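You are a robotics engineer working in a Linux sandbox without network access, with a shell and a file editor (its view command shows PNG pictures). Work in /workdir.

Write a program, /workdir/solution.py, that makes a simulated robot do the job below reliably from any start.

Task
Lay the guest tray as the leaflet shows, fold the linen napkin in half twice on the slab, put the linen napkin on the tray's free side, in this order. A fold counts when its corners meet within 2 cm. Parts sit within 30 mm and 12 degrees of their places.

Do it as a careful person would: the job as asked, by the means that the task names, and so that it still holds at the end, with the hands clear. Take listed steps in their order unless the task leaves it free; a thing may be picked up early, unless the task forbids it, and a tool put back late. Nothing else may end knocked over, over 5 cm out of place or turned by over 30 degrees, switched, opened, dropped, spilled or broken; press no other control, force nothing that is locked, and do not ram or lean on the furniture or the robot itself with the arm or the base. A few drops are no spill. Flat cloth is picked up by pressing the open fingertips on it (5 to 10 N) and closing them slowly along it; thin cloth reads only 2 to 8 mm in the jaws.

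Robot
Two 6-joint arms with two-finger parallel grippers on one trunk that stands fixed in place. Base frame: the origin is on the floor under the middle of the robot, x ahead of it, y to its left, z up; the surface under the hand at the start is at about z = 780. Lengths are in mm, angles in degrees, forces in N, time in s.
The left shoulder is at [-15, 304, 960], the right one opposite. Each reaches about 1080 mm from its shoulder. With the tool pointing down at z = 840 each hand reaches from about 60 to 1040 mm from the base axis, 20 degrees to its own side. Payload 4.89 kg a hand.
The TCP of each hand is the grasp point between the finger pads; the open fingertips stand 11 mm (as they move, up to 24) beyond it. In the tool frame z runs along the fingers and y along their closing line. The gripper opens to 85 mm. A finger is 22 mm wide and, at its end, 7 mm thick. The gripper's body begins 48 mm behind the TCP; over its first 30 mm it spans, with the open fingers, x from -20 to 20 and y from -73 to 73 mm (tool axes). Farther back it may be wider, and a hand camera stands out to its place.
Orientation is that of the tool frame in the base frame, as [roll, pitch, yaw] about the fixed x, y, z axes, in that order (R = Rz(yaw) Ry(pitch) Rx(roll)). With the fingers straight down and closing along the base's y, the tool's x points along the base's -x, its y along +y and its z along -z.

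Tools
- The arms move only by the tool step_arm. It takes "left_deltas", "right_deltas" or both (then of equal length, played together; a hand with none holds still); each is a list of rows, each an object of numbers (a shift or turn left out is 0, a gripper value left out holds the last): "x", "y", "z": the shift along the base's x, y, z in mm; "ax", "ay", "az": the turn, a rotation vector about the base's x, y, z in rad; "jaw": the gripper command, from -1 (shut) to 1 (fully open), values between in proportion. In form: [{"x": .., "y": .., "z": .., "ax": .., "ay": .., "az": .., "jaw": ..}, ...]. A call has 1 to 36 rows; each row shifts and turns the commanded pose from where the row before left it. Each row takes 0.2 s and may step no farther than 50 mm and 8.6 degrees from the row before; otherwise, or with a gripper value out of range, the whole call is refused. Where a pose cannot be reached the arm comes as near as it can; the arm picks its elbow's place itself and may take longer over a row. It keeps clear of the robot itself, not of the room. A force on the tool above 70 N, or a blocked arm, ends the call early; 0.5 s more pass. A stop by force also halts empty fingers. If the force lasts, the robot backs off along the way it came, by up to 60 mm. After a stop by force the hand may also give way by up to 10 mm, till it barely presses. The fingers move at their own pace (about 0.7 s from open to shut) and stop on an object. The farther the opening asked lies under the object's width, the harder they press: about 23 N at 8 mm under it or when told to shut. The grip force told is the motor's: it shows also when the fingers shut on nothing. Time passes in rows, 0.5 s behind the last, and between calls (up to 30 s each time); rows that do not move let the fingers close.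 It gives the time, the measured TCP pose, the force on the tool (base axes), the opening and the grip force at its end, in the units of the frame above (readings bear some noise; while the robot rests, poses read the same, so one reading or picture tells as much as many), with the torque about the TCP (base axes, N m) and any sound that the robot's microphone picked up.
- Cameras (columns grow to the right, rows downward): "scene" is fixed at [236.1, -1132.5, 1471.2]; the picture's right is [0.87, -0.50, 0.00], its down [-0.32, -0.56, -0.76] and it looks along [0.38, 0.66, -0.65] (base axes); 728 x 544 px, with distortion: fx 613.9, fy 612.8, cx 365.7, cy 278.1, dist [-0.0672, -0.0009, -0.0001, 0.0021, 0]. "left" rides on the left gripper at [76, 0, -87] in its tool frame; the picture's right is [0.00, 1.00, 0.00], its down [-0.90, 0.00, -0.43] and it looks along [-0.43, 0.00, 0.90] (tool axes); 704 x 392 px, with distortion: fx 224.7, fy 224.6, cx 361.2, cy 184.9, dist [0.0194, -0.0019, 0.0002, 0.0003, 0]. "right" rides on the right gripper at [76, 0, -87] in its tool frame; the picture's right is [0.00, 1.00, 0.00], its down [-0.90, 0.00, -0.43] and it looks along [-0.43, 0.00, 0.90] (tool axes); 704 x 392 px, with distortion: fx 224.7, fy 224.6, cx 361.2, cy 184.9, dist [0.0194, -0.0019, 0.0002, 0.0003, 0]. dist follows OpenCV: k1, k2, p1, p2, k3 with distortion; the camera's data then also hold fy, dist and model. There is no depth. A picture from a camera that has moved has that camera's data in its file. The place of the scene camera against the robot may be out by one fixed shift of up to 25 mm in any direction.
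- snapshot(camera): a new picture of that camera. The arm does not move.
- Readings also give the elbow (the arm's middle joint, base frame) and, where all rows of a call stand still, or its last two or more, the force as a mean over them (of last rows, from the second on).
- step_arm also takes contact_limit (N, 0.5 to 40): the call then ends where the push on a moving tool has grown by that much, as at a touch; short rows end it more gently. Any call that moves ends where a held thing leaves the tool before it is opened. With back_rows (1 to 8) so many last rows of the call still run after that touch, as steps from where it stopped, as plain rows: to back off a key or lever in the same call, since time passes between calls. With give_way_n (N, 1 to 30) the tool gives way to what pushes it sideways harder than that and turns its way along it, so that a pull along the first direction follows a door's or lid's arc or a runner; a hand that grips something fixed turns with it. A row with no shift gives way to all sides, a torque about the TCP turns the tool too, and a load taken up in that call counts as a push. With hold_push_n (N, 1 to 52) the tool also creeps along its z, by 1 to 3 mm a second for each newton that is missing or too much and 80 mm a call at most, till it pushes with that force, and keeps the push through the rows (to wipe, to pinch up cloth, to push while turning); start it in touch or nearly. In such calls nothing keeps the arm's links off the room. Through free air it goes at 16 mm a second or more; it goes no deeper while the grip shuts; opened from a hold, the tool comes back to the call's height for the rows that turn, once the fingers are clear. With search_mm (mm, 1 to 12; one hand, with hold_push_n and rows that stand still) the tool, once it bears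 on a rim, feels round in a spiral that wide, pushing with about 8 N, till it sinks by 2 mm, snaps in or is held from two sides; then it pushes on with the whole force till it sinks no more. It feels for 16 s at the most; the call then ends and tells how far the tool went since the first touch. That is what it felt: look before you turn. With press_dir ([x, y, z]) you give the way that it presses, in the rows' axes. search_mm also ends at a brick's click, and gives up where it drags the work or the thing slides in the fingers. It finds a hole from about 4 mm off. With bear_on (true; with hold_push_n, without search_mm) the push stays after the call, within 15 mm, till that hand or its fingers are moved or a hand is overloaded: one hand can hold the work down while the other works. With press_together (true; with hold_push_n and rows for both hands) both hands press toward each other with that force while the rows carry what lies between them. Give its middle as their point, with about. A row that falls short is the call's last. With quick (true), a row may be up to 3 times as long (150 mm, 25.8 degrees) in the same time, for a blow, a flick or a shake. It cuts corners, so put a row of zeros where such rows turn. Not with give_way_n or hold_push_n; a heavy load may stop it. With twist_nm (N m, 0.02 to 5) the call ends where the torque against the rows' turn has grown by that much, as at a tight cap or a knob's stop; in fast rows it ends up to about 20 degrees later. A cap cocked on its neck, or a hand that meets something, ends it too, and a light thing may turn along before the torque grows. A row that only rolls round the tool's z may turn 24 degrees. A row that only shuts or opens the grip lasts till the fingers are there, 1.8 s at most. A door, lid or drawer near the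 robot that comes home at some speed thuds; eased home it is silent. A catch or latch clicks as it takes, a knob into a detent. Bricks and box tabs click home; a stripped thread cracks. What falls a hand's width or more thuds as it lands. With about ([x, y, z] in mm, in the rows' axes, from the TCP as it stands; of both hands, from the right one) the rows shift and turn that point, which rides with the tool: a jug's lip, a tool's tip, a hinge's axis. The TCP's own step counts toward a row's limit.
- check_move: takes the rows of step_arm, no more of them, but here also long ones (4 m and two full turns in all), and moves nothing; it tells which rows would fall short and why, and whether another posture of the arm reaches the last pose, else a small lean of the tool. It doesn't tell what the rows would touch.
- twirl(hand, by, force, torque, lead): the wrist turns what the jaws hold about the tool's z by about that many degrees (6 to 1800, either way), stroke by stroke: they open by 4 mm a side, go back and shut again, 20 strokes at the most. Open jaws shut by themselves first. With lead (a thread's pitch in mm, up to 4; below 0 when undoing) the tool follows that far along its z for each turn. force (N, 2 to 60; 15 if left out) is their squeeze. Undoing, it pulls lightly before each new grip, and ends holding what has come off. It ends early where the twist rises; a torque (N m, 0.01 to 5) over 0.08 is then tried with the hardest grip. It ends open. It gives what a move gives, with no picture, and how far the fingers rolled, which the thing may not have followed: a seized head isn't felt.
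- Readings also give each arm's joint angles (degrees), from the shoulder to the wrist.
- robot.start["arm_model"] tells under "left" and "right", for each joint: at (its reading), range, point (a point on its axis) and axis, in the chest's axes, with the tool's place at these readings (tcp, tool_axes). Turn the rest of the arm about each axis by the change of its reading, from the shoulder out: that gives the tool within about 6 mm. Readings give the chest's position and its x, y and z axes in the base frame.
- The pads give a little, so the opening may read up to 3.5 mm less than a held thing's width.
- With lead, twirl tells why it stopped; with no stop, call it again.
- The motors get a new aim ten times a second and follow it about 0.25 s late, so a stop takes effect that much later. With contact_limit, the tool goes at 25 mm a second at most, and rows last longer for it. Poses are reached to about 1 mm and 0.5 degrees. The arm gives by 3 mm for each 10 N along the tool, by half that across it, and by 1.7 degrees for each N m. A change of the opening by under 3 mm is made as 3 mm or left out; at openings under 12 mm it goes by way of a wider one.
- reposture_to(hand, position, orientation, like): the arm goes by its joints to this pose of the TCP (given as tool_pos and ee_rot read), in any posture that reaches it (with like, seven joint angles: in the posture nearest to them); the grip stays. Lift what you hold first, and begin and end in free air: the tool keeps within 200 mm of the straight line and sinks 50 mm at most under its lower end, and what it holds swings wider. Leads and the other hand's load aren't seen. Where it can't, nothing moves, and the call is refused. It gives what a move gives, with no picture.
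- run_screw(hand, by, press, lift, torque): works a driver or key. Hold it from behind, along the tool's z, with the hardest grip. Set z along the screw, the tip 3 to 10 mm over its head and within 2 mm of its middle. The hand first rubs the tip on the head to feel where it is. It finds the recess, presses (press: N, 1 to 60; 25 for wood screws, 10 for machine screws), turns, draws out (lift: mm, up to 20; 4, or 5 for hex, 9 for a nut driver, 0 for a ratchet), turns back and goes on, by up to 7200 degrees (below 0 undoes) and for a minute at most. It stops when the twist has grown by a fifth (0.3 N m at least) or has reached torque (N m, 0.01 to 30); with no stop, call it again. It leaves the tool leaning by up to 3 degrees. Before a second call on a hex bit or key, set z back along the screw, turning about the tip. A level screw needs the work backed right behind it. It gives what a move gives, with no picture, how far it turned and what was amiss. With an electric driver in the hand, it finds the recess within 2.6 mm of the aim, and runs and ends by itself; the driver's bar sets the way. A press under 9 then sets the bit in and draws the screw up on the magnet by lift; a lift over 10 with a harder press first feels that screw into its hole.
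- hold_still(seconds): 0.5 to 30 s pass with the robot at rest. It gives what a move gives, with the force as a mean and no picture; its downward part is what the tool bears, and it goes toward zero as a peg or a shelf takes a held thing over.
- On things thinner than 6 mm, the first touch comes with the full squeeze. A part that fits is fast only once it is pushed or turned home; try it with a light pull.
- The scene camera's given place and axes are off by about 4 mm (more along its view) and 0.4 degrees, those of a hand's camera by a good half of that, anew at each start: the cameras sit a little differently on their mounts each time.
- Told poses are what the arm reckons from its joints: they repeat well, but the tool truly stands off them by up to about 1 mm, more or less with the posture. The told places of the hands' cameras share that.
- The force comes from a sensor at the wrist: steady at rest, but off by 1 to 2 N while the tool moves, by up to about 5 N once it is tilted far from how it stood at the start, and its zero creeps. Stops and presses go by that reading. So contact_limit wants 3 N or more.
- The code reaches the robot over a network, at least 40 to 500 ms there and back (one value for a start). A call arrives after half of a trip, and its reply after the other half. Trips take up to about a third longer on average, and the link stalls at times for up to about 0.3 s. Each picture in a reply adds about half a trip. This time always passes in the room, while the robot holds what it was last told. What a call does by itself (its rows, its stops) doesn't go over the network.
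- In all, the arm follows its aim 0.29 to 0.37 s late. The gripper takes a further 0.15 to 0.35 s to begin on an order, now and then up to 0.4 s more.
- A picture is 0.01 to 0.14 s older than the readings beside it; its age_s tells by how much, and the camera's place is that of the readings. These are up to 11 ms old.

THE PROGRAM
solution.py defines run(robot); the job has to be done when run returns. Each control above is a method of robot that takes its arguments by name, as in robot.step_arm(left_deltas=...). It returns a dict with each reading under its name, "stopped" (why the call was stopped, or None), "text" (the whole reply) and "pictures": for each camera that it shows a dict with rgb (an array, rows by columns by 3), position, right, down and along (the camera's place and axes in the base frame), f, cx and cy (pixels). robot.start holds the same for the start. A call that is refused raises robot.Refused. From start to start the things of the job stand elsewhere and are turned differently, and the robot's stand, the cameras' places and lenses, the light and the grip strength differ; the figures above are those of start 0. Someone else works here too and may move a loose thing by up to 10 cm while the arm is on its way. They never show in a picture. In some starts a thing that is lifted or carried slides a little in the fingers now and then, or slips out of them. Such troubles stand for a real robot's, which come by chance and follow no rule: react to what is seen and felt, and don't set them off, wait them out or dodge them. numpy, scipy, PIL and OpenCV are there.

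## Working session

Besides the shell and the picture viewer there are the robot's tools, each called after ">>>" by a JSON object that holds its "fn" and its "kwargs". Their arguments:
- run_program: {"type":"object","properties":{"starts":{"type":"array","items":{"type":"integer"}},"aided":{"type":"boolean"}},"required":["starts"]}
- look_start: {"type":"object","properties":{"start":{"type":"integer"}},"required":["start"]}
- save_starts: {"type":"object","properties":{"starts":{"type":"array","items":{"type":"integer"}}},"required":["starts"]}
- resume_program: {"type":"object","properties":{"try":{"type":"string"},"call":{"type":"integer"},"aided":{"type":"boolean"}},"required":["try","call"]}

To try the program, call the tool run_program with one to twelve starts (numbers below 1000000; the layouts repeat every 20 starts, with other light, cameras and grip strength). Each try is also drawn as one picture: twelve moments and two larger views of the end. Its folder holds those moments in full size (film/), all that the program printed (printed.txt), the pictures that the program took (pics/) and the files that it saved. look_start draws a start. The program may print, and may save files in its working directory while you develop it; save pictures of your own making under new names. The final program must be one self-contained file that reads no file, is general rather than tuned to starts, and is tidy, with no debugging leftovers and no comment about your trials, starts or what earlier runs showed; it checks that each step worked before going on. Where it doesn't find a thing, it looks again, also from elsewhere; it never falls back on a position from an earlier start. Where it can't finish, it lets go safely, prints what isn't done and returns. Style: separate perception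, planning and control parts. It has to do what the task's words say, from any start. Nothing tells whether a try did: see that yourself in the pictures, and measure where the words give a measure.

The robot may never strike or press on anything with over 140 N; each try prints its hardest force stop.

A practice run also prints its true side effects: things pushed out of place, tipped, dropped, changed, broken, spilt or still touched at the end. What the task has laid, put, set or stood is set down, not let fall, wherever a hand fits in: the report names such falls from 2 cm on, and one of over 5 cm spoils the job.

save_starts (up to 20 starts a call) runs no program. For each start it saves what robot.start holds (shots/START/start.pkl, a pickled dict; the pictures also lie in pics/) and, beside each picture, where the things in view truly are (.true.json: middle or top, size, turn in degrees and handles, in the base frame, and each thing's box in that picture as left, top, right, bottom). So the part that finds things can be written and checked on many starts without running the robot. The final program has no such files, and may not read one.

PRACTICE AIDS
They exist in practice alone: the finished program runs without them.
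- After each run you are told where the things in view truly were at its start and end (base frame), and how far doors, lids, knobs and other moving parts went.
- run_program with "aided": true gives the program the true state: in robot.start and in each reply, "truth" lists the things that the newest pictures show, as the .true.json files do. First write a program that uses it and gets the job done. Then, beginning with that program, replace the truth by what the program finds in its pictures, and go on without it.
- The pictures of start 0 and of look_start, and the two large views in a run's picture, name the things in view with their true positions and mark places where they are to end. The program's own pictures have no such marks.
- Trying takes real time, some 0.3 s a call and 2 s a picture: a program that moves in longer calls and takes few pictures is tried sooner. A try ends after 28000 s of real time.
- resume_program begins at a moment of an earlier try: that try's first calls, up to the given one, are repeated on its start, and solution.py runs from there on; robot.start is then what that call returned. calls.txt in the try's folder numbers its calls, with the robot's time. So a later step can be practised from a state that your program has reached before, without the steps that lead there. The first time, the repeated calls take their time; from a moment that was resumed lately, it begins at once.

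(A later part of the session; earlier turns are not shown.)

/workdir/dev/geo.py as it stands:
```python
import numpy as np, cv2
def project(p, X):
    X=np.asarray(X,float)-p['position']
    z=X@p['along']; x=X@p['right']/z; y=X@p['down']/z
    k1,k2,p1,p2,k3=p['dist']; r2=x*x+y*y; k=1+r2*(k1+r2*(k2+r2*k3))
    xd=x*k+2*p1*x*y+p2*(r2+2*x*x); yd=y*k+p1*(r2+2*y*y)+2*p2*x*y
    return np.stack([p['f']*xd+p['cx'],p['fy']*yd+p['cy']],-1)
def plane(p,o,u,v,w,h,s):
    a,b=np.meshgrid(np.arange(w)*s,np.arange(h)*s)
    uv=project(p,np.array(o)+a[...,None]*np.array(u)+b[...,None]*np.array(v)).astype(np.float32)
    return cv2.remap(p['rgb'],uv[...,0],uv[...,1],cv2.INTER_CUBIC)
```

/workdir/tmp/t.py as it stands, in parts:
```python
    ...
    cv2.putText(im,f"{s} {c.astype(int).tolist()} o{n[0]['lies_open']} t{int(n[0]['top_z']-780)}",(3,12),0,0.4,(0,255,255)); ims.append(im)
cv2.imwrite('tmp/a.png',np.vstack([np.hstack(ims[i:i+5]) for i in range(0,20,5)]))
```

>>> {"fn": "run_program", "kwargs": {"starts": [20,21,22,23,24,25,26,27,28,29,30,37], "aided": true}}

```text
start 20: the program ran to its end; ended at 43 s after 25 calls; force stops 0; side effects: none; picture: runs/040_start20/film.png
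truly, at the start (base frame, mm): guest tray middle [595.0, -400.0, 792.0], turned -89.0 degrees; teacup middle [866.0, -662.0, 811.0], turned 13.0 degrees; teacup middle [725.0, -79.0, 811.0], turned 131.0 degrees; creamer middle [806.0, -544.0, 813.0], turned -88.0 degrees; tea saucer middle [544.0, -22.0, 791.0], turned -5.0 degrees; wrapped tea cake middle [798.0, -426.0, 791.0], turned -103.0 degrees; wrapped rice cake middle [805.0, -322.0, 791.0], turned -96.0 degrees; linen napkin middle [556.0, -848.0, 799.0], its own corners [[562.0, -822.0, 781.0], [519.0, -916.0, 781.0], [532.0, -849.0, 837.0], [574.0, -723.0, 781.0]], 25% lying open; slab top [920.0, -300.0, 780.0], turned -90.0 degrees; tray's free side top [546.0, -315.0, 782.0], turned -89.0 degrees
truly, at the end (base frame, mm): guest tray middle [595.0, -400.0, 792.0], turned -89.0 degrees; teacup middle [866.0, -662.0, 811.0], turned 13.0 degrees; teacup middle [725.0, -79.0, 811.0], turned 131.0 degrees; creamer middle [806.0, -544.0, 813.0], turned -88.0 degrees; tea saucer middle [544.0, -22.0, 791.0], turned -5.0 degrees; wrapped tea cake middle [798.0, -426.0, 791.0], turned -103.0 degrees; wrapped rice cake middle [805.0, -322.0, 791.0], turned -96.0 degrees; linen napkin middle [556.0, -848.0, 799.0], its own corners [[562.0, -822.0, 781.0], [519.0, -916.0, 781.0], [532.0, -849.0, 837.0], [574.0, -723.0, 781.0]], 25% lying open; slab top [920.0, -300.0, 780.0], turned -90.0 degrees; tray's free side top [546.0, -315.0, 782.0], turned -89.0 degrees

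start 21: the program ran to its end; ended at 43 s after 25 calls; force stops 0; side effects: none; picture: runs/040_start21/film.png
truly, at the start (base frame, mm): guest tray middle [400.0, -260.0, 792.0], turned -90.0 degrees; teacup middle [610.0, -557.0, 811.0], turned 80.0 degrees; teacup middle [548.0, 42.0, 811.0], turned 100.0 degrees; creamer middle [621.0, -401.0, 813.0], turned -82.0 degrees; tea saucer middle [361.0, 76.0, 791.0], turned -130.0 degrees; wrapped tea cake middle [595.0, -328.0, 791.0], turned -93.0 degrees; wrapped rice cake middle [603.0, -183.0, 791.0], turned -99.0 degrees; linen napkin middle [341.0, -626.0, 797.0], its own corners [[355.0, -608.0, 781.0], [284.0, -697.0, 781.0], [418.0, -725.0, 781.0], [394.0, -507.0, 781.0]], 34% lying open; slab top [720.0, -150.0, 780.0], turned -90.0 degrees; tray's free side top [352.0, -175.0, 782.0], turned -90.0 degrees
truly, at the end (base frame, mm): guest tray middle [400.0, -260.0, 792.0], turned -90.0 degrees; teacup middle [610.0, -557.0, 811.0], turned 80.0 degrees; teacup middle [548.0, 42.0, 811.0], turned 100.0 degrees; creamer middle [621.0, -401.0, 813.0], turned -82.0 degrees; tea saucer middle [361.0, 76.0, 791.0], turned -130.0 degrees; wrapped tea cake middle [595.0, -328.0, 791.0], turned -93.0 degrees; wrapped rice cake middle [603.0, -183.0, 791.0], turned -99.0 degrees; linen napkin middle [341.0, -626.0, 797.0], its own corners [[355.0, -608.0, 781.0], [284.0, -697.0, 781.0], [418.0, -725.0, 781.0], [394.0, -507.0, 781.0]], 34% lying open; slab top [720.0, -150.0, 780.0], turned -90.0 degrees; tray's free side top [352.0, -175.0, 782.0], turned -90.0 degrees

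start 22: the program ran to its end; ended at 44 s after 25 calls; force stops 0; side effects: none; picture: runs/040_start22/film.png
truly, at the start (base frame, mm): guest tray middle [437.0, -347.0, 792.0], turned -90.0 degrees; teacup middle [696.0, -632.0, 811.0], turned -34.0 degrees; teacup middle [569.0, -28.0, 811.0], turned -29.0 degrees; creamer middle [690.0, -482.0, 813.0], turned -109.0 degrees; tea saucer middle [395.0, 29.0, 791.0], turned -94.0 degrees; wrapped tea cake middle [663.0, -391.0, 791.0], turned -94.0 degrees; wrapped rice cake middle [654.0, -300.0, 791.0], turned -98.0 degrees; linen napkin middle [330.0, -763.0, 796.0], its own corners [[367.0, -757.0, 781.0], [330.0, -845.0, 781.0], [382.0, -753.0, 801.0], [352.0, -623.0, 781.0]], 27% lying open; slab top [770.0, -250.0, 780.0], turned -90.0 degrees; tray's free side top [390.0, -262.0, 782.0], turned -90.0 degrees; leaflet middle [874.0, -268.0, 913.0], turned -95.0 degrees
truly, at the end (base frame, mm): guest tray middle [437.0, -347.0, 792.0], turned -90.0 degrees; teacup middle [696.0, -632.0, 811.0], turned -34.0 degrees; teacup middle [569.0, -28.0, 811.0], turned -29.0 degrees; creamer middle [690.0, -482.0, 813.0], turned -109.0 degrees; tea saucer middle [395.0, 29.0, 791.0], turned -94.0 degrees; wrapped tea cake middle [663.0, -391.0, 791.0], turned -94.0 degrees; wrapped rice cake middle [654.0, -300.0, 791.0], turned -98.0 degrees; linen napkin middle [330.0, -763.0, 796.0], its own corners [[367.0, -757.0, 781.0], [330.0, -845.0, 781.0], [382.0, -753.0, 801.0], [352.0, -623.0, 781.0]], 27% lying open; slab top [770.0, -250.0, 780.0], turned -90.0 degrees; tray's free side top [390.0, -262.0, 782.0], turned -90.0 degrees

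start 23: the program ran to its end; ended at 54 s after 25 calls; force stops 0; side effects: none; picture: runs/040_start23/film.png
truly, at the start (base frame, mm): guest tray middle [500.0, -210.0, 792.0], turned -90.0 degrees; teacup middle [754.0, -524.0, 811.0], turned -20.0 degrees; teacup middle [637.0, 139.0, 811.0], turned -175.0 degrees; creamer middle [724.0, -337.0, 813.0], turned -72.0 degrees; tea saucer middle [464.0, 150.0, 791.0], turned -92.0 degrees; wrapped tea cake middle [693.0, -261.0, 791.0], turned -104.0 degrees; wrapped rice cake middle [705.0, -176.0, 791.0], turned -112.0 degrees; linen napkin middle [424.0, -621.0, 797.0], its own corners [[438.0, -617.0, 781.0], [397.0, -699.0, 781.0], [471.0, -711.0, 781.0], [480.0, -490.0, 781.0]], 34% lying open; slab top [820.0, -100.0, 780.0], turned -90.0 degrees; tray's free side top [452.0, -125.0, 782.0], turned -90.0 degrees
truly, at the end (base frame, mm): guest tray middle [500.0, -210.0, 792.0], turned -90.0 degrees; teacup middle [754.0, -524.0, 811.0], turned -20.0 degrees; teacup middle [637.0, 139.0, 811.0], turned -175.0 degrees; creamer middle [724.0, -337.0, 813.0], turned -72.0 degrees; tea saucer middle [464.0, 150.0, 791.0], turned -92.0 degrees; wrapped tea cake middle [693.0, -261.0, 791.0], turned -104.0 degrees; wrapped rice cake middle [705.0, -176.0, 791.0], turned -112.0 degrees; linen napkin middle [424.0, -621.0, 797.0], its own corners [[438.0, -617.0, 781.0], [397.0, -699.0, 781.0], [471.0, -711.0, 781.0], [480.0, -490.0, 781.0]], 34% lying open; slab top [820.0, -100.0, 780.0], turned -90.0 degrees; tray's free side top [452.0, -125.0, 782.0], turned -90.0 degrees

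start 24: the program ran to its end; ended at 46 s after 25 calls; force stops 0; side effects: none; picture: runs/040_start24/film.png
truly, at the start (base frame, mm): guest tray middle [600.0, -310.0, 792.0], turned -90.0 degrees; teacup middle [964.0, -635.0, 811.0], turned -98.0 degrees; teacup middle [727.0, 27.0, 811.0], turned -90.0 degrees; creamer middle [808.0, -464.0, 813.0], turned -87.0 degrees; tea saucer middle [507.0, 23.0, 791.0], turned 76.0 degrees; wrapped tea cake middle [803.0, -374.0, 791.0], turned -97.0 degrees; wrapped rice cake middle [788.0, -227.0, 791.0], turned -79.0 degrees; linen napkin middle [516.0, -715.0, 796.0], its own corners [[529.0, -703.0, 781.0], [525.0, -795.0, 807.0], [573.0, -795.0, 781.0], [539.0, -575.0, 781.0]], 31% lying open; slab top [920.0, -200.0, 780.0], turned -90.0 degrees; tray's free side top [552.0, -225.0, 782.0], turned -90.0 degrees
truly, at the end (base frame, mm): guest tray middle [600.0, -310.0, 792.0], turned -90.0 degrees; teacup middle [964.0, -635.0, 811.0], turned -98.0 degrees; teacup middle [727.0, 27.0, 811.0], turned -90.0 degrees; creamer middle [808.0, -464.0, 813.0], turned -87.0 degrees; tea saucer middle [507.0, 23.0, 791.0], turned 76.0 degrees; wrapped tea cake middle [803.0, -374.0, 791.0], turned -97.0 degrees; wrapped rice cake middle [788.0, -227.0, 791.0], turned -79.0 degrees; linen napkin middle [516.0, -715.0, 796.0], its own corners [[529.0, -703.0, 781.0], [525.0, -795.0, 807.0], [573.0, -795.0, 781.0], [539.0, -575.0, 781.0]], 31% lying open; tray's free side top [552.0, -225.0, 782.0], turned -90.0 degrees
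SHORT right [-32.8  89.   46.3   0.    0.3   0.2] ['w 18 (row 18: joint 3 at its end (1 is at the shoulder); short by 18.0 mm and 0.0 degrees)']

start 25: the program ran to its end; ended at 46 s after 25 calls; force stops 0; side effects: none; picture: runs/040_start25/film.png
truly, at the start (base frame, mm): guest tray middle [555.0, -353.0, 792.0], turned -91.0 degrees; teacup middle [736.0, -694.0, 811.0], turned -115.0 degrees; teacup middle [686.0, -26.0, 811.0], turned 2.0 degrees; creamer middle [785.0, -504.0, 813.0], turned -97.0 degrees; tea saucer middle [486.0, -14.0, 791.0], turned -114.0 degrees; wrapped tea cake middle [767.0, -378.0, 791.0], turned -93.0 degrees; wrapped rice cake middle [764.0, -277.0, 791.0], turned -95.0 degrees; linen napkin middle [503.0, -721.0, 797.0], its own corners [[513.0, -721.0, 781.0], [463.0, -800.0, 781.0], [494.0, -710.0, 828.0], [557.0, -595.0, 781.0]], 27% lying open; slab top [870.0, -250.0, 780.0], turned -90.0 degrees; tray's free side top [509.0, -267.0, 782.0], turned -91.0 degrees
truly, at the end (base frame, mm): guest tray middle [555.0, -353.0, 792.0], turned -91.0 degrees; teacup middle [736.0, -694.0, 811.0], turned -115.0 degrees; teacup middle [686.0, -26.0, 811.0], turned 2.0 degrees; creamer middle [785.0, -504.0, 813.0], turned -97.0 degrees; tea saucer middle [486.0, -14.0, 791.0], turned -114.0 degrees; wrapped tea cake middle [767.0, -378.0, 791.0], turned -93.0 degrees; wrapped rice cake middle [764.0, -277.0, 791.0], turned -95.0 degrees; linen napkin middle [503.0, -721.0, 797.0], its own corners [[513.0, -721.0, 781.0], [463.0, -800.0, 781.0], [494.0, -710.0, 828.0], [557.0, -595.0, 781.0]], 27% lying open; slab top [870.0, -250.0, 780.0], turned -90.0 degrees; tray's free side top [509.0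, -267.0, 782.0], turned -91.0 degrees

start 26: the program ran to its end; ended at 47 s after 25 calls; force stops 0; side effects: none; picture: runs/040_start26/film.png
truly, at the start (base frame, mm): guest tray middle [465.0, -247.0, 792.0], turned -86.0 degrees; teacup middle [749.0, -577.0, 811.0], turned 93.0 degrees; teacup middle [605.0, 64.0, 811.0], turned -5.0 degrees; creamer middle [687.0, -380.0, 813.0], turned -106.0 degrees; tea saucer middle [402.0, 132.0, 791.0], turned 100.0 degrees; wrapped tea cake middle [714.0, -272.0, 791.0], turned -83.0 degrees; wrapped rice cake middle [716.0, -198.0, 791.0], turned -91.0 degrees; linen napkin middle [380.0, -625.0, 795.0], its own corners [[425.0, -656.0, 784.0], [391.0, -715.0, 781.0], [445.0, -563.0, 812.0], [406.0, -507.0, 781.0]], 26% lying open; slab top [820.0, -150.0, 780.0], turned -90.0 degrees; tray's free side top [411.0, -166.0, 782.0], turned -86.0 degrees; tower post middle [580.0, -890.0, 894.0], turned -90.0 degrees; tower post middle [580.0, -945.0, 894.0], turned -90.0 degrees; filter stone middle [470.0, -920.0, 799.0], turned -90.0 degrees
truly, at the end (base frame, mm): guest tray middle [465.0, -247.0, 792.0], turned -86.0 degrees; teacup middle [749.0, -577.0, 811.0], turned 93.0 degrees; teacup middle [605.0, 64.0, 811.0], turned -5.0 degrees; creamer middle [687.0, -380.0, 813.0], turned -106.0 degrees; tea saucer middle [402.0, 132.0, 791.0], turned 100.0 degrees; wrapped tea cake middle [714.0, -272.0, 791.0], turned -83.0 degrees; wrapped rice cake middle [716.0, -198.0, 791.0], turned -91.0 degrees; linen napkin middle [380.0, -625.0, 795.0], its own corners [[425.0, -656.0, 784.0], [391.0, -715.0, 781.0], [445.0, -563.0, 812.0], [406.0, -507.0, 781.0]], 26% lying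 open; tray's free side top [411.0, -166.0, 782.0], turned -86.0 degrees

start 27: the program ran to its end; ended at 44 s after 25 calls; force stops 0; side effects: none; picture: runs/040_start27/film.png
truly, at the start (base frame, mm): guest tray middle [550.0, -260.0, 792.0], turned -90.0 degrees; teacup middle [792.0, -538.0, 811.0], turned -148.0 degrees; teacup middle [672.0, 57.0, 811.0], turned 16.0 degrees; creamer middle [755.0, -381.0, 813.0], turned -110.0 degrees; tea saucer middle [488.0, 108.0, 791.0], turned -14.0 degrees; wrapped tea cake middle [740.0, -301.0, 791.0], turned -87.0 degrees; wrapped rice cake middle [738.0, -183.0, 791.0], turned -104.0 degrees; linen napkin middle [473.0, -684.0, 798.0], its own corners [[506.0, -687.0, 781.0], [470.0, -770.0, 781.0], [519.0, -664.0, 802.0], [502.0, -554.0, 781.0]], 25% lying open; slab top [870.0, -150.0, 780.0], turned -90.0 degrees; tray's free side top [502.0, -175.0, 782.0], turned -90.0 degrees; leaflet middle [933.0, -161.0, 913.0], turned -90.0 degrees
truly, at the end (base frame, mm): guest tray middle [550.0, -260.0, 792.0], turned -90.0 degrees; teacup middle [792.0, -538.0, 811.0], turned -148.0 degrees; teacup middle [672.0, 57.0, 811.0], turned 16.0 degrees; creamer middle [755.0, -381.0, 813.0], turned -110.0 degrees; tea saucer middle [488.0, 108.0, 791.0], turned -14.0 degrees; wrapped tea cake middle [740.0, -301.0, 791.0], turned -87.0 degrees; wrapped rice cake middle [738.0, -183.0, 791.0], turned -104.0 degrees; linen napkin middle [473.0, -684.0, 798.0], its own corners [[506.0, -687.0, 781.0], [470.0, -770.0, 781.0], [519.0, -664.0, 802.0], [502.0, -554.0, 781.0]], 25% lying open; slab top [870.0, -150.0, 780.0], turned -90.0 degrees; tray's free side top [502.0, -175.0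, 782.0], turned -90.0 degrees

start 28: the program ran to its end; ended at 46 s after 25 calls; force stops 0; side effects: none; picture: runs/040_start28/film.png
truly, at the start (base frame, mm): guest tray middle [603.0, -409.0, 792.0], turned -90.0 degrees; teacup middle [859.0, -739.0, 811.0], turned -11.0 degrees; teacup middle [746.0, -103.0, 811.0], turned 82.0 degrees; creamer middle [812.0, -572.0, 813.0], turned -91.0 degrees; tea saucer middle [538.0, -57.0, 791.0], turned -152.0 degrees; wrapped tea cake middle [806.0, -428.0, 791.0], turned -65.0 degrees; wrapped rice cake middle [795.0, -321.0, 791.0], turned -83.0 degrees; linen napkin middle [552.0, -858.0, 795.0], its own corners [[554.0, -837.0, 781.0], [499.0, -932.0, 781.0], [666.0, -919.0, 781.0], [602.0, -734.0, 781.0]], 33% lying open; slab top [920.0, -300.0, 780.0], turned -90.0 degrees; tray's free side top [555.0, -324.0, 782.0], turned -90.0 degrees
truly, at the end (base frame, mm): guest tray middle [603.0, -409.0, 792.0], turned -90.0 degrees; teacup middle [859.0, -739.0, 811.0], turned -11.0 degrees; teacup middle [746.0, -103.0, 811.0], turned 82.0 degrees; creamer middle [812.0, -572.0, 813.0], turned -91.0 degrees; tea saucer middle [538.0, -57.0, 791.0], turned -152.0 degrees; wrapped tea cake middle [806.0, -428.0, 791.0], turned -65.0 degrees; wrapped rice cake middle [795.0, -321.0, 791.0], turned -83.0 degrees; linen napkin middle [552.0, -858.0, 795.0], its own corners [[554.0, -837.0, 781.0], [499.0, -932.0, 781.0], [666.0, -919.0, 781.0], [602.0, -734.0, 781.0]], 33% lying open; slab top [920.0, -300.0, 780.0], turned -90.0 degrees; tray's free side top [555.0, -324.0, 782.0], turned -90.0 degrees

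start 29: the program ran to its end; ended at 42 s after 25 calls; force stops 0; side effects: none; picture: runs/040_start29/film.png
truly, at the start (base frame, mm): guest tray middle [536.0, -309.0, 792.0], turned -91.0 degrees; teacup middle [735.0, -615.0, 811.0], turned -172.0 degrees; teacup middle [695.0, 8.0, 811.0], turned 36.0 degrees; creamer middle [736.0, -473.0, 813.0], turned -90.0 degrees; tea saucer middle [469.0, 29.0, 791.0], turned -97.0 degrees; wrapped tea cake middle [767.0, -316.0, 791.0], turned -92.0 degrees; wrapped rice cake middle [768.0, -223.0, 791.0], turned -83.0 degrees; linen napkin middle [495.0, -755.0, 796.0], its own corners [[508.0, -749.0, 781.0], [493.0, -846.0, 781.0], [491.0, -715.0, 815.0], [525.0, -618.0, 781.0]], 24% lying open; slab top [870.0, -200.0, 780.0], turned -90.0 degrees; tray's free side top [489.0, -224.0, 782.0], turned -91.0 degrees; tower post middle [630.0, -940.0, 894.0], turned -90.0 degrees
truly, at the end (base frame, mm): guest tray middle [536.0, -309.0, 792.0], turned -91.0 degrees; teacup middle [735.0, -615.0, 811.0], turned -172.0 degrees; teacup middle [695.0, 8.0, 811.0], turned 36.0 degrees; creamer middle [736.0, -473.0, 813.0], turned -90.0 degrees; tea saucer middle [469.0, 29.0, 791.0], turned -97.0 degrees; wrapped tea cake middle [767.0, -316.0, 791.0], turned -92.0 degrees; wrapped rice cake middle [768.0, -223.0, 791.0], turned -83.0 degrees; linen napkin middle [495.0, -755.0, 796.0], its own corners [[508.0, -749.0, 781.0], [493.0, -846.0, 781.0], [491.0, -715.0, 815.0], [525.0, -618.0, 781.0]], 24% lying open; slab top [870.0, -200.0, 780.0], turned -90.0 degrees; tray's free side top [489.0, -224.0, 782.0], turned -91.0 degrees

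start 30: the program ran to its end; ended at 44 s after 25 calls; force stops 0; side effects: none; picture: runs/040_start30/film.png
truly, at the start (base frame, mm): guest tray middle [551.0, -388.0, 792.0], turned -91.0 degrees; teacup middle [753.0, -684.0, 811.0], turned -163.0 degrees; teacup middle [673.0, -101.0, 811.0], turned 8.0 degrees; creamer middle [784.0, -572.0, 813.0], turned -91.0 degrees; tea saucer middle [512.0, -51.0, 791.0], turned -89.0 degrees; wrapped tea cake middle [755.0, -424.0, 791.0], turned -76.0 degrees; wrapped rice cake middle [756.0, -347.0, 791.0], turned -86.0 degrees; linen napkin middle [498.0, -812.0, 796.0], its own corners [[505.0, -797.0, 784.0], [470.0, -892.0, 781.0], [526.0, -900.0, 781.0], [556.0, -686.0, 781.0]], 33% lying open; slab top [870.0, -300.0, 780.0], turned -90.0 degrees; tray's free side top [504.0, -303.0, 782.0], turned -91.0 degrees
truly, at the end (base frame, mm): guest tray middle [551.0, -388.0, 792.0], turned -91.0 degrees; teacup middle [753.0, -684.0, 811.0], turned -163.0 degrees; teacup middle [673.0, -101.0, 811.0], turned 8.0 degrees; creamer middle [784.0, -572.0, 813.0], turned -91.0 degrees; tea saucer middle [512.0, -51.0, 791.0], turned -89.0 degrees; wrapped tea cake middle [755.0, -424.0, 791.0], turned -76.0 degrees; wrapped rice cake middle [756.0, -347.0, 791.0], turned -86.0 degrees; linen napkin middle [498.0, -812.0, 796.0], its own corners [[505.0, -797.0, 784.0], [470.0, -892.0, 781.0], [526.0, -900.0, 781.0], [556.0, -686.0, 781.0]], 33% lying open; slab top [870.0, -300.0, 780.0], turned -90.0 degrees; tray's free side top [504.0, -303.0, 782.0], turned -91.0 degrees

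start 37: the program ran to its end; ended at 46 s after 25 calls; force stops 0; side effects: none; picture: runs/040_start37/film.png
truly, at the start (base frame, mm): guest tray middle [517.0, -289.0, 792.0], turned 90.0 degrees; teacup middle [792.0, -575.0, 811.0], turned -169.0 degrees; teacup middle [664.0, 24.0, 811.0], turned 172.0 degrees; creamer middle [755.0, -437.0, 813.0], turned -102.0 degrees; tea saucer middle [456.0, 56.0, 791.0], turned 4.0 degrees; wrapped tea cake middle [749.0, -360.0, 791.0], turned -85.0 degrees; wrapped rice cake middle [750.0, -236.0, 791.0], turned -124.0 degrees; linen napkin middle [532.0, -724.0, 795.0], its own corners [[559.0, -722.0, 781.0], [536.0, -809.0, 781.0], [528.0, -675.0, 804.0], [583.0, -598.0, 781.0]], 23% lying open; slab top [870.0, -200.0, 780.0], turned -90.0 degrees; tray's free side top [565.0, -373.0, 782.0], turned 90.0 degrees; tower post middle [630.0, -940.0, 894.0], turned -90.0 degrees
truly, at the end (base frame, mm): guest tray middle [517.0, -289.0, 792.0], turned 90.0 degrees; teacup middle [792.0, -575.0, 811.0], turned -169.0 degrees; teacup middle [664.0, 24.0, 811.0], turned 172.0 degrees; creamer middle [755.0, -437.0, 813.0], turned -102.0 degrees; tea saucer middle [456.0, 56.0, 791.0], turned 4.0 degrees; wrapped tea cake middle [749.0, -360.0, 791.0], turned -85.0 degrees; wrapped rice cake middle [750.0, -236.0, 791.0], turned -124.0 degrees; linen napkin middle [532.0, -724.0, 795.0], its own corners [[559.0, -722.0, 781.0], [536.0, -809.0, 781.0], [528.0, -675.0, 804.0], [583.0, -598.0, 781.0]], 23% lying open; slab top [870.0, -200.0, 780.0], turned -90.0 degrees; tray's free side top [565.0, -373.0, 782.0], turned 90.0 degrees
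```

```bash
cd /workdir; cat > dev/mont2.py <<'E'
import pickle,glob,cv2,numpy as np,sys
# usage: mont2.py cols scale crop(x0,y0,x1,y1) files...
cols=int(sys.argv[1]); sc=float(sys.argv[2]); x0,y0,x1,y1=eval(sys.argv[3]); ims=[]
for f in sys.argv[4:]:
    im=pickle.load(open(f,'rb'))[0]['rgb'][y0:y1,x0:x1,::-1]
    im=np.ascontiguousarray(cv2.resize((255*(im/255.)**0.8).astype(np.uint8),None,fx=sc,fy=sc,interpolation=cv2.INTER_AREA if sc<1 else cv2.INTER_CUBIC))
    cv2.putText(im,f.split('_start')[-1][:-4],(4,14),0,0.45,(0,255,255)); ims.append(im)
while len(ims)%cols: ims.append(ims[0]*0)
cv2.imwrite('tmp/a.png',np.vstack([np.hstack(ims[i:i+cols]) for i in range(0,len(ims),cols)]))
E
python3 dev/mont2.py 4 0.9 "(130,0,600,280)" runs/040*/p005*; cp tmp/a.png tmp/b.png;  python3 dev/mont2.py 4 0.9 "(130,0,600,240)" runs/040*/p004*
```

```text
(no output)
```

View /workdir/tmp/b.png

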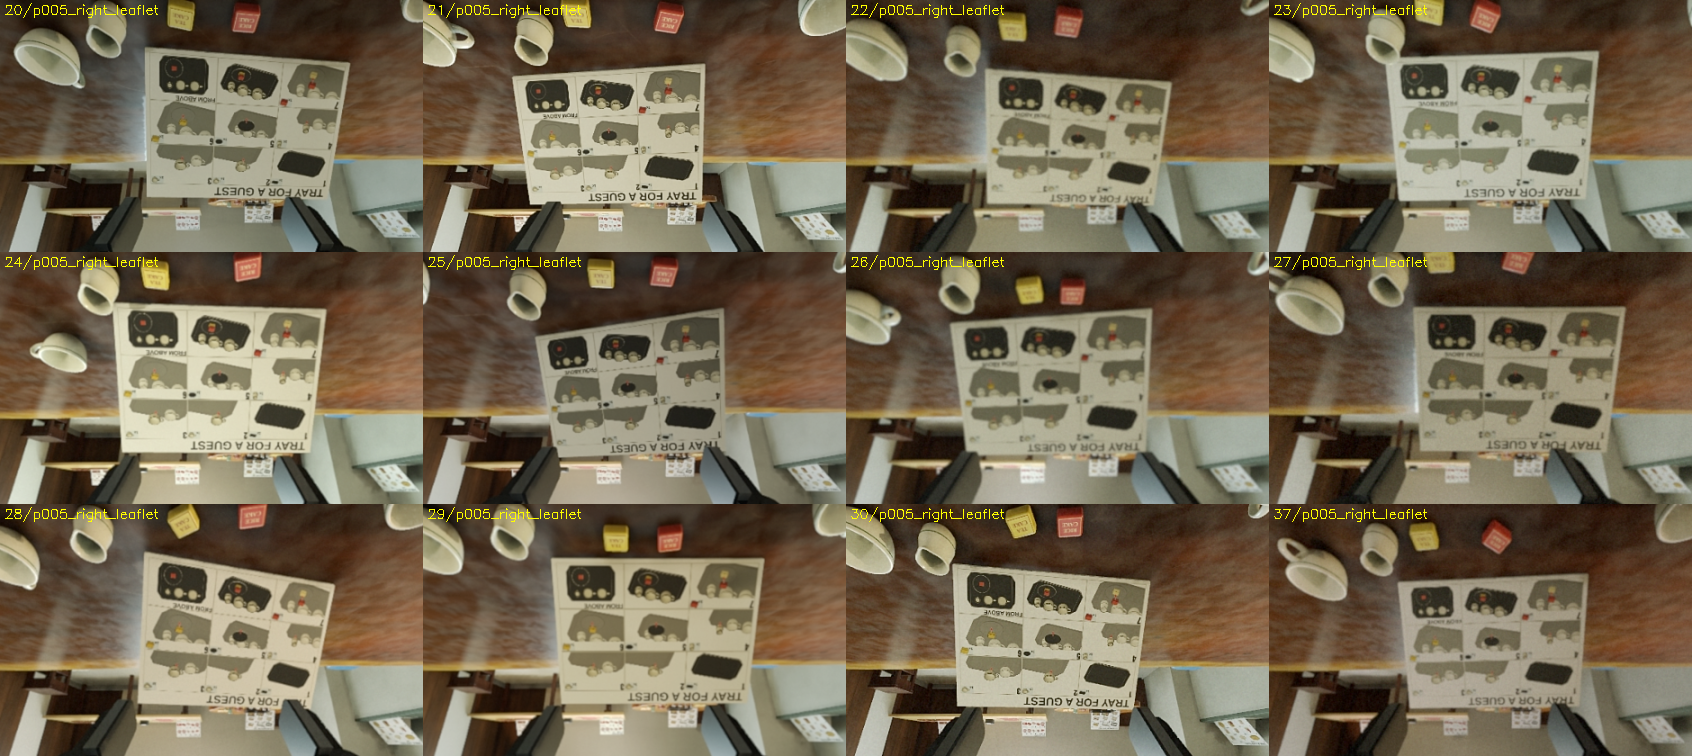

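View /workdir/tmp/a.png

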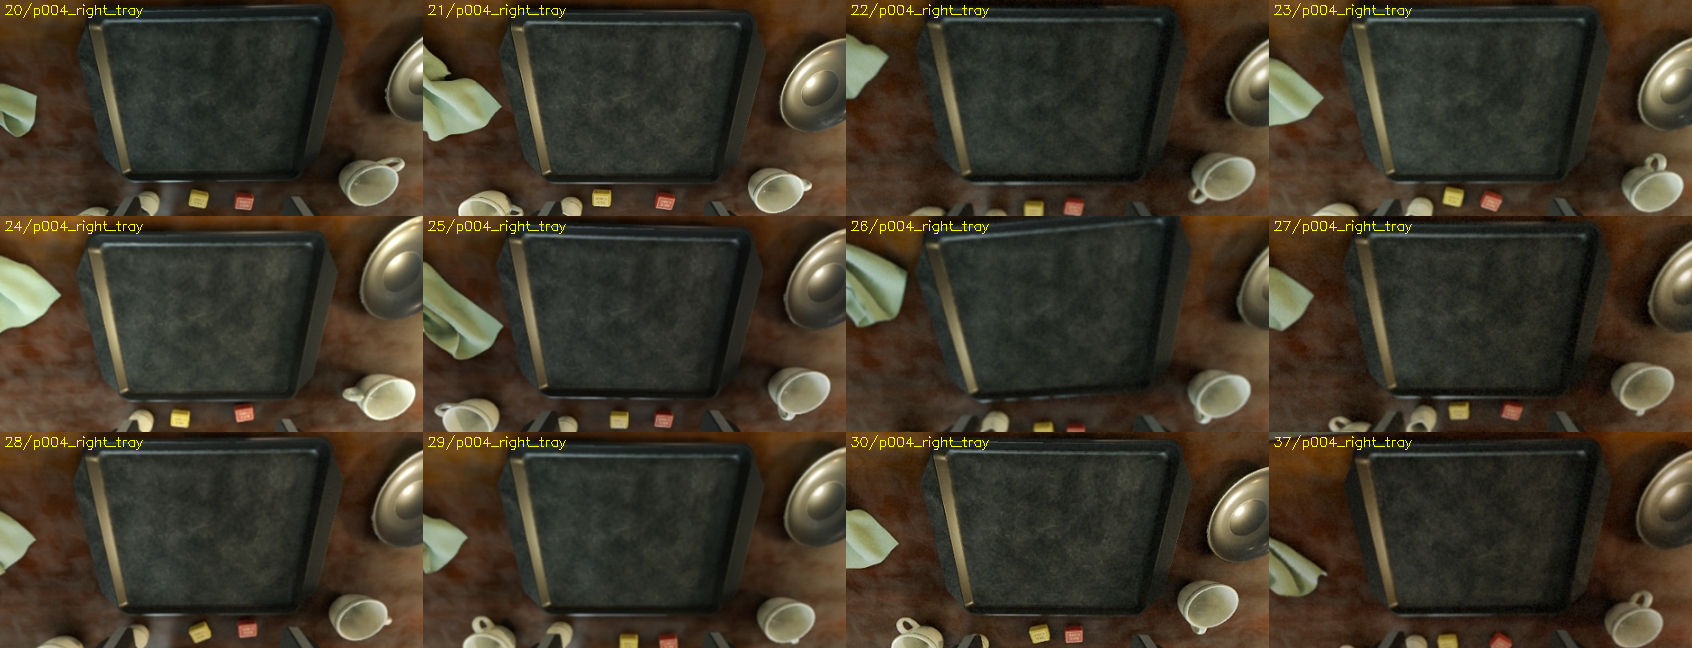

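```bash
cd /workdir; cat > tmp/t.py <<'E'
import pickle,glob,cv2,numpy as np,sys
sys.path.insert(0,'dev')
from geo import *
rows=[]
for tag,name,z,H in (('creamer','creamer',846,45),('teacup','teacup',843,90),('tea_saucer','tea saucer',800,100),('wrapped_rice_cake','wrapped rice cake',802,45)):
    ims=[]
    for s in (20,22,23,24,26,27,28,37):
        f=sorted(glob.glob(f'runs/040_start{s}/p*_{tag}.pkl'))[0]
        p,T=pickle.load(open(f,'rb'))[:2]
        t=min([t for t in T if t['name']==name],key=lambda t:np.linalg.norm(np.subtract(t['centre'],p['position'])))
        c=np.array(t['centre'][:2]); N=210; sc=2*H/N
        im=plane(p,[c[0]+H,c[1]+H,z],[0,-1,0],[-1,0,0],N,N,sc)[:,:,::-1]
        im=np.ascontiguousarray((255*(im/255.)**0.8).astype(np.uint8))
        cv2.putText(im,f"{s} {t['yaw']}",(3,12),0,0.4,(0,255,255)); cv2.circle(im,(105,105),2,(255,0,255)); ims.append(im)
    rows.append(np.hstack(ims))
cv2.imwrite('tmp/a.png',np.vstack(rows))
E
python3 tmp/t.py
```

```text
(no output)
```

View /workdir/tmp/a.png

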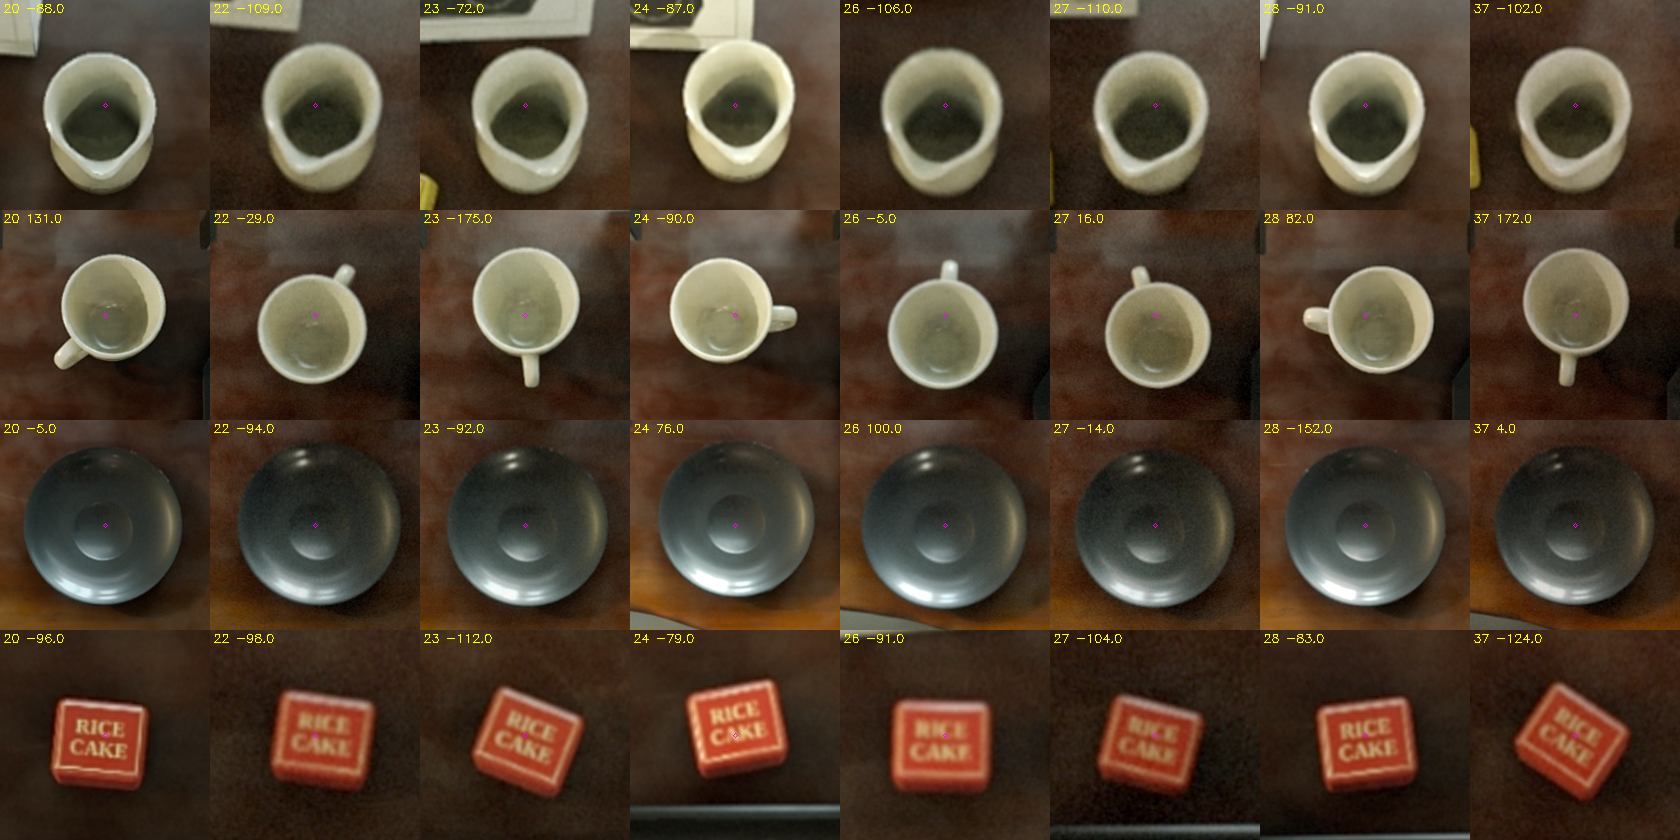

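```bash
cd /workdir; cat > tmp/t.py <<'E'
import pickle,glob,cv2,numpy as np,sys
sys.path.insert(0,'dev')
from geo import *
def d(a): return np.array([np.cos(np.radians(a)),np.sin(np.radians(a)),0])
def avg(tag,name,z,W,H,sc,starts,grid):
    ims=[]
    for s in starts:
        f=sorted(glob.glob(f'runs/040_start{s}/p*_{tag}.pkl'))[0]
        p,T=pickle.load(open(f,'rb'))[:2]
        t=min([t for t in T if t['name']==name],key=lambda t:np.linalg.norm(np.subtract(t['centre'],p['position'])))
        u=d(t['yaw']); v=d(t['yaw']+90); c=np.r_[t['centre'][:2],z]
        ims.append(plane(p,c-W*u+H*v,u,-v,int(2*W/sc),int(2*H/sc),sc).astype(float))
    im=np.mean(ims,0)[:,:,::-1]; im=np.ascontiguousarray((255*np.clip(im/np.percentile(im,99.5),0,1)**0.8).astype(np.uint8))
    for k in range(-300,301,grid):
        cv2.line(im,(int((k+W)/sc),0),(int((k+W)/sc),6),(0,255,255)); cv2.line(im,(0,int((k+H)/sc)),(6,int((k+H)/sc)),(0,255,255))
    return im
S=list(range(20,31))
a=avg('tray','guest tray',802,240,175,0.6,S,50); b=avg('tray','guest tray',802,240,175,0.6,[37],50)
c=avg('creamer','creamer',845,40,40,80/583.5,S,10)[:583,:583]
cv2.imwrite('tmp/a.png',np.hstack([a,b,c]))
E
python3 tmp/t.py; python3 - <<'E'
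import pickle,glob
for s in (20,24,27):
  for f in sorted(glob.glob(f'/workdir/runs/040_start{s}/p005*.pkl')):
    print([t for t in pickle.load(open(f,'rb'))[1] if t['name']=='leaflet'])
E
```

```text
[{'name': 'leaflet', 'centre': [979.0, -305.0, 913.0], 'size': [420.0, 193.0, 265.0], 'yaw': -96.0, 'tilt': 0, 'foot_top_z': [780.0, 1045.0]}]
[{'name': 'leaflet', 'centre': [966.0, -266.0, 913.0], 'size': [420.0, 193.0, 265.0], 'yaw': -92.0, 'tilt': 0, 'foot_top_z': [780.0, 1045.0]}]
[{'name': 'leaflet', 'centre': [933.0, -161.0, 913.0], 'size': [420.0, 193.0, 265.0], 'yaw': -90.0, 'tilt': 0, 'foot_top_z': [780.0, 1045.0]}]
```

View /workdir/tmp/a.png

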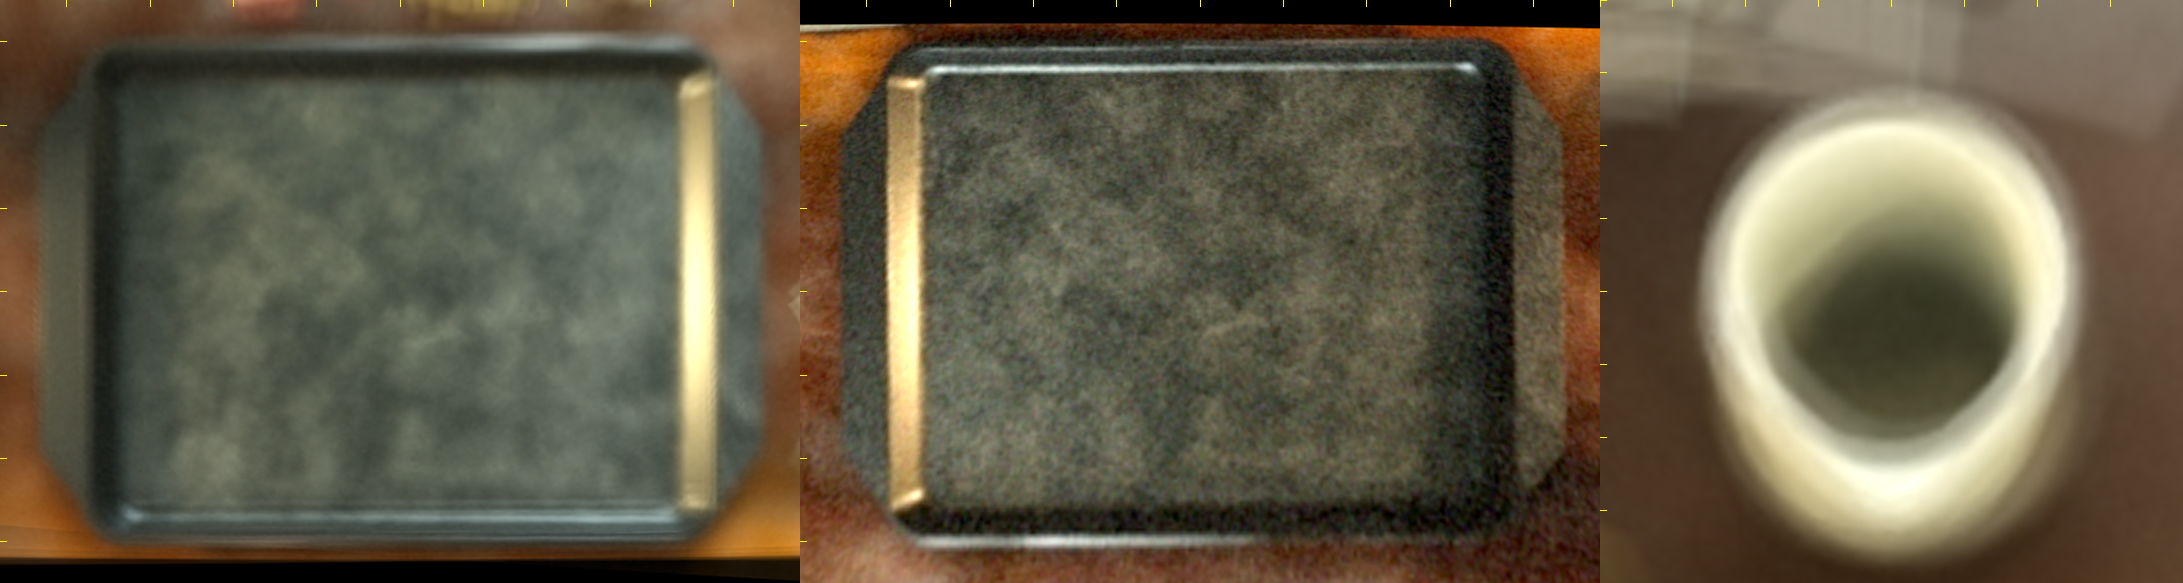

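```bash
cd /workdir; cat > tmp/t.py <<'E'
import pickle,glob,cv2,numpy as np,sys
sys.path.insert(0,'dev')
from geo import *
def d(a): return np.array([np.cos(np.radians(a)),np.sin(np.radians(a)),0])
S={}
rng=np.random.default_rng(0)
for f in sorted(glob.glob('runs/040_start*/p*.pkl')):
    p,T=pickle.load(open(f,'rb'))[:2]
    L=np.log(cv2.GaussianBlur(p['rgb'].astype(np.float32),(0,0),0.8)+5)
    def add(k,X):
        uv=project(p,X).round().astype(int); ok=(uv[:,0]>60)&(uv[:,0]<644)&(uv[:,1]>0)&(uv[:,1]<200)&((X-p['position'])@p['along']>0)
        if ok.sum(): v=L[uv[ok,1],uv[ok,0]]; S.setdefault(k,[]).append(np.c_[v[:,1],v[:,0]-v[:,1],v[:,2]-v[:,1]])
    for t in T:
        if 'centre' not in t: continue
        c=np.array(t['centre']); n=t['name']
        def disc(c,r,z): return np.array([np.r_[c[:2],z]+d(a)*r*np.sqrt(rng.random()) for a in rng.random(60)*360])
        if n=='teacup': add(n,disc(c-13.5*d(t['yaw']),40,843))
        if n=='creamer': add(n,np.array([np.r_[c[:2],845]+d(a)*21 for a in range(0,360,10)]))
        if 'cake' in n: add(n,disc(c,14,802))
        if n=='tea saucer': add(n,disc(c,68,798))
        if n=='guest tray': add(n,disc(c,145,800)); add('slab',disc(c+[100,560,0],130,780)); add('slab',disc(c+[350,-480,0],90,780))
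        if n=='linen napkin': add(n,disc(c,35,800))
np.set_printoptions(precision=2,suppress=True,linewidth=200)
for k,v in S.items():
    v=np.vstack(v); q=np.percentile(v,[1,10,50,90,99],axis=0); print(f'{k:18}',len(v),'G',q[:,0],'R-G',q[:,1],'B-G',q[:,2])
E
python3 tmp/t.py; python3 dev/mont2.py 4 0.55 "(0,0,704,392)" runs/040*/p012*; ls runs/040_start20
```

```text
guest tray         3157 G [2.84 3.31 3.63 4.04 4.59] R-G [-0.17 -0.12 -0.05  0.05  0.16] B-G [-0.4  -0.3  -0.21 -0.14 -0.06]
slab               2457 G [3.28 3.63 4.02 4.49 5.22] R-G [0.   0.16 0.37 0.6  0.74] B-G [-0.76 -0.56 -0.41 -0.28 -0.16]
tea saucer         3137 G [3.01 3.45 3.89 4.89 5.5 ] R-G [-0.2  -0.13 -0.01  0.11  0.46] B-G [-0.53 -0.34 -0.16 -0.04  0.01]
linen napkin       2328 G [2.79 3.51 4.87 5.17 5.39] R-G [-0.36 -0.23 -0.12 -0.    0.47] B-G [-0.71 -0.51 -0.29 -0.15 -0.1 ]
wrapped tea cake   3680 G [4.55 4.81 5.   5.18 5.35] R-G [0.06 0.09 0.14 0.21 0.32] B-G [-1.55 -1.33 -1.12 -0.69 -0.45]
wrapped rice cake  3179 G [3.6  4.03 4.45 4.78 4.97] R-G [0.29 0.4  0.63 0.99 1.24] B-G [-0.69 -0.6  -0.47 -0.26 -0.14]
teacup             4027 G [4.21 4.5  4.91 5.24 5.43] R-G [-0.05 -0.01  0.03  0.08  0.14] B-G [-0.5  -0.41 -0.31 -0.18 -0.09]
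creamer            1743 G [3.55 4.2  5.06 5.25 5.44] R-G [-0.07 -0.02  0.03  0.06  0.12] B-G [-0.47 -0.35 -0.21 -0.12 -0.06]
calls.txt
film
film.png
p001_right_survey.pkl
p002_right_survey.pkl
p003_right_survey.pkl
p004_right_tray.pkl
p005_right_leaflet.pkl
p006_right_tea_saucer.pkl
p007_right_teacup.pkl
p008_right_teacup.pkl
p009_right_wrapped_rice_cake.pkl
p010_right_creamer.pkl
p011_right_linen_napkin.pkl
p012_left_work.pkl
pics
printed.txt
solution.py
```

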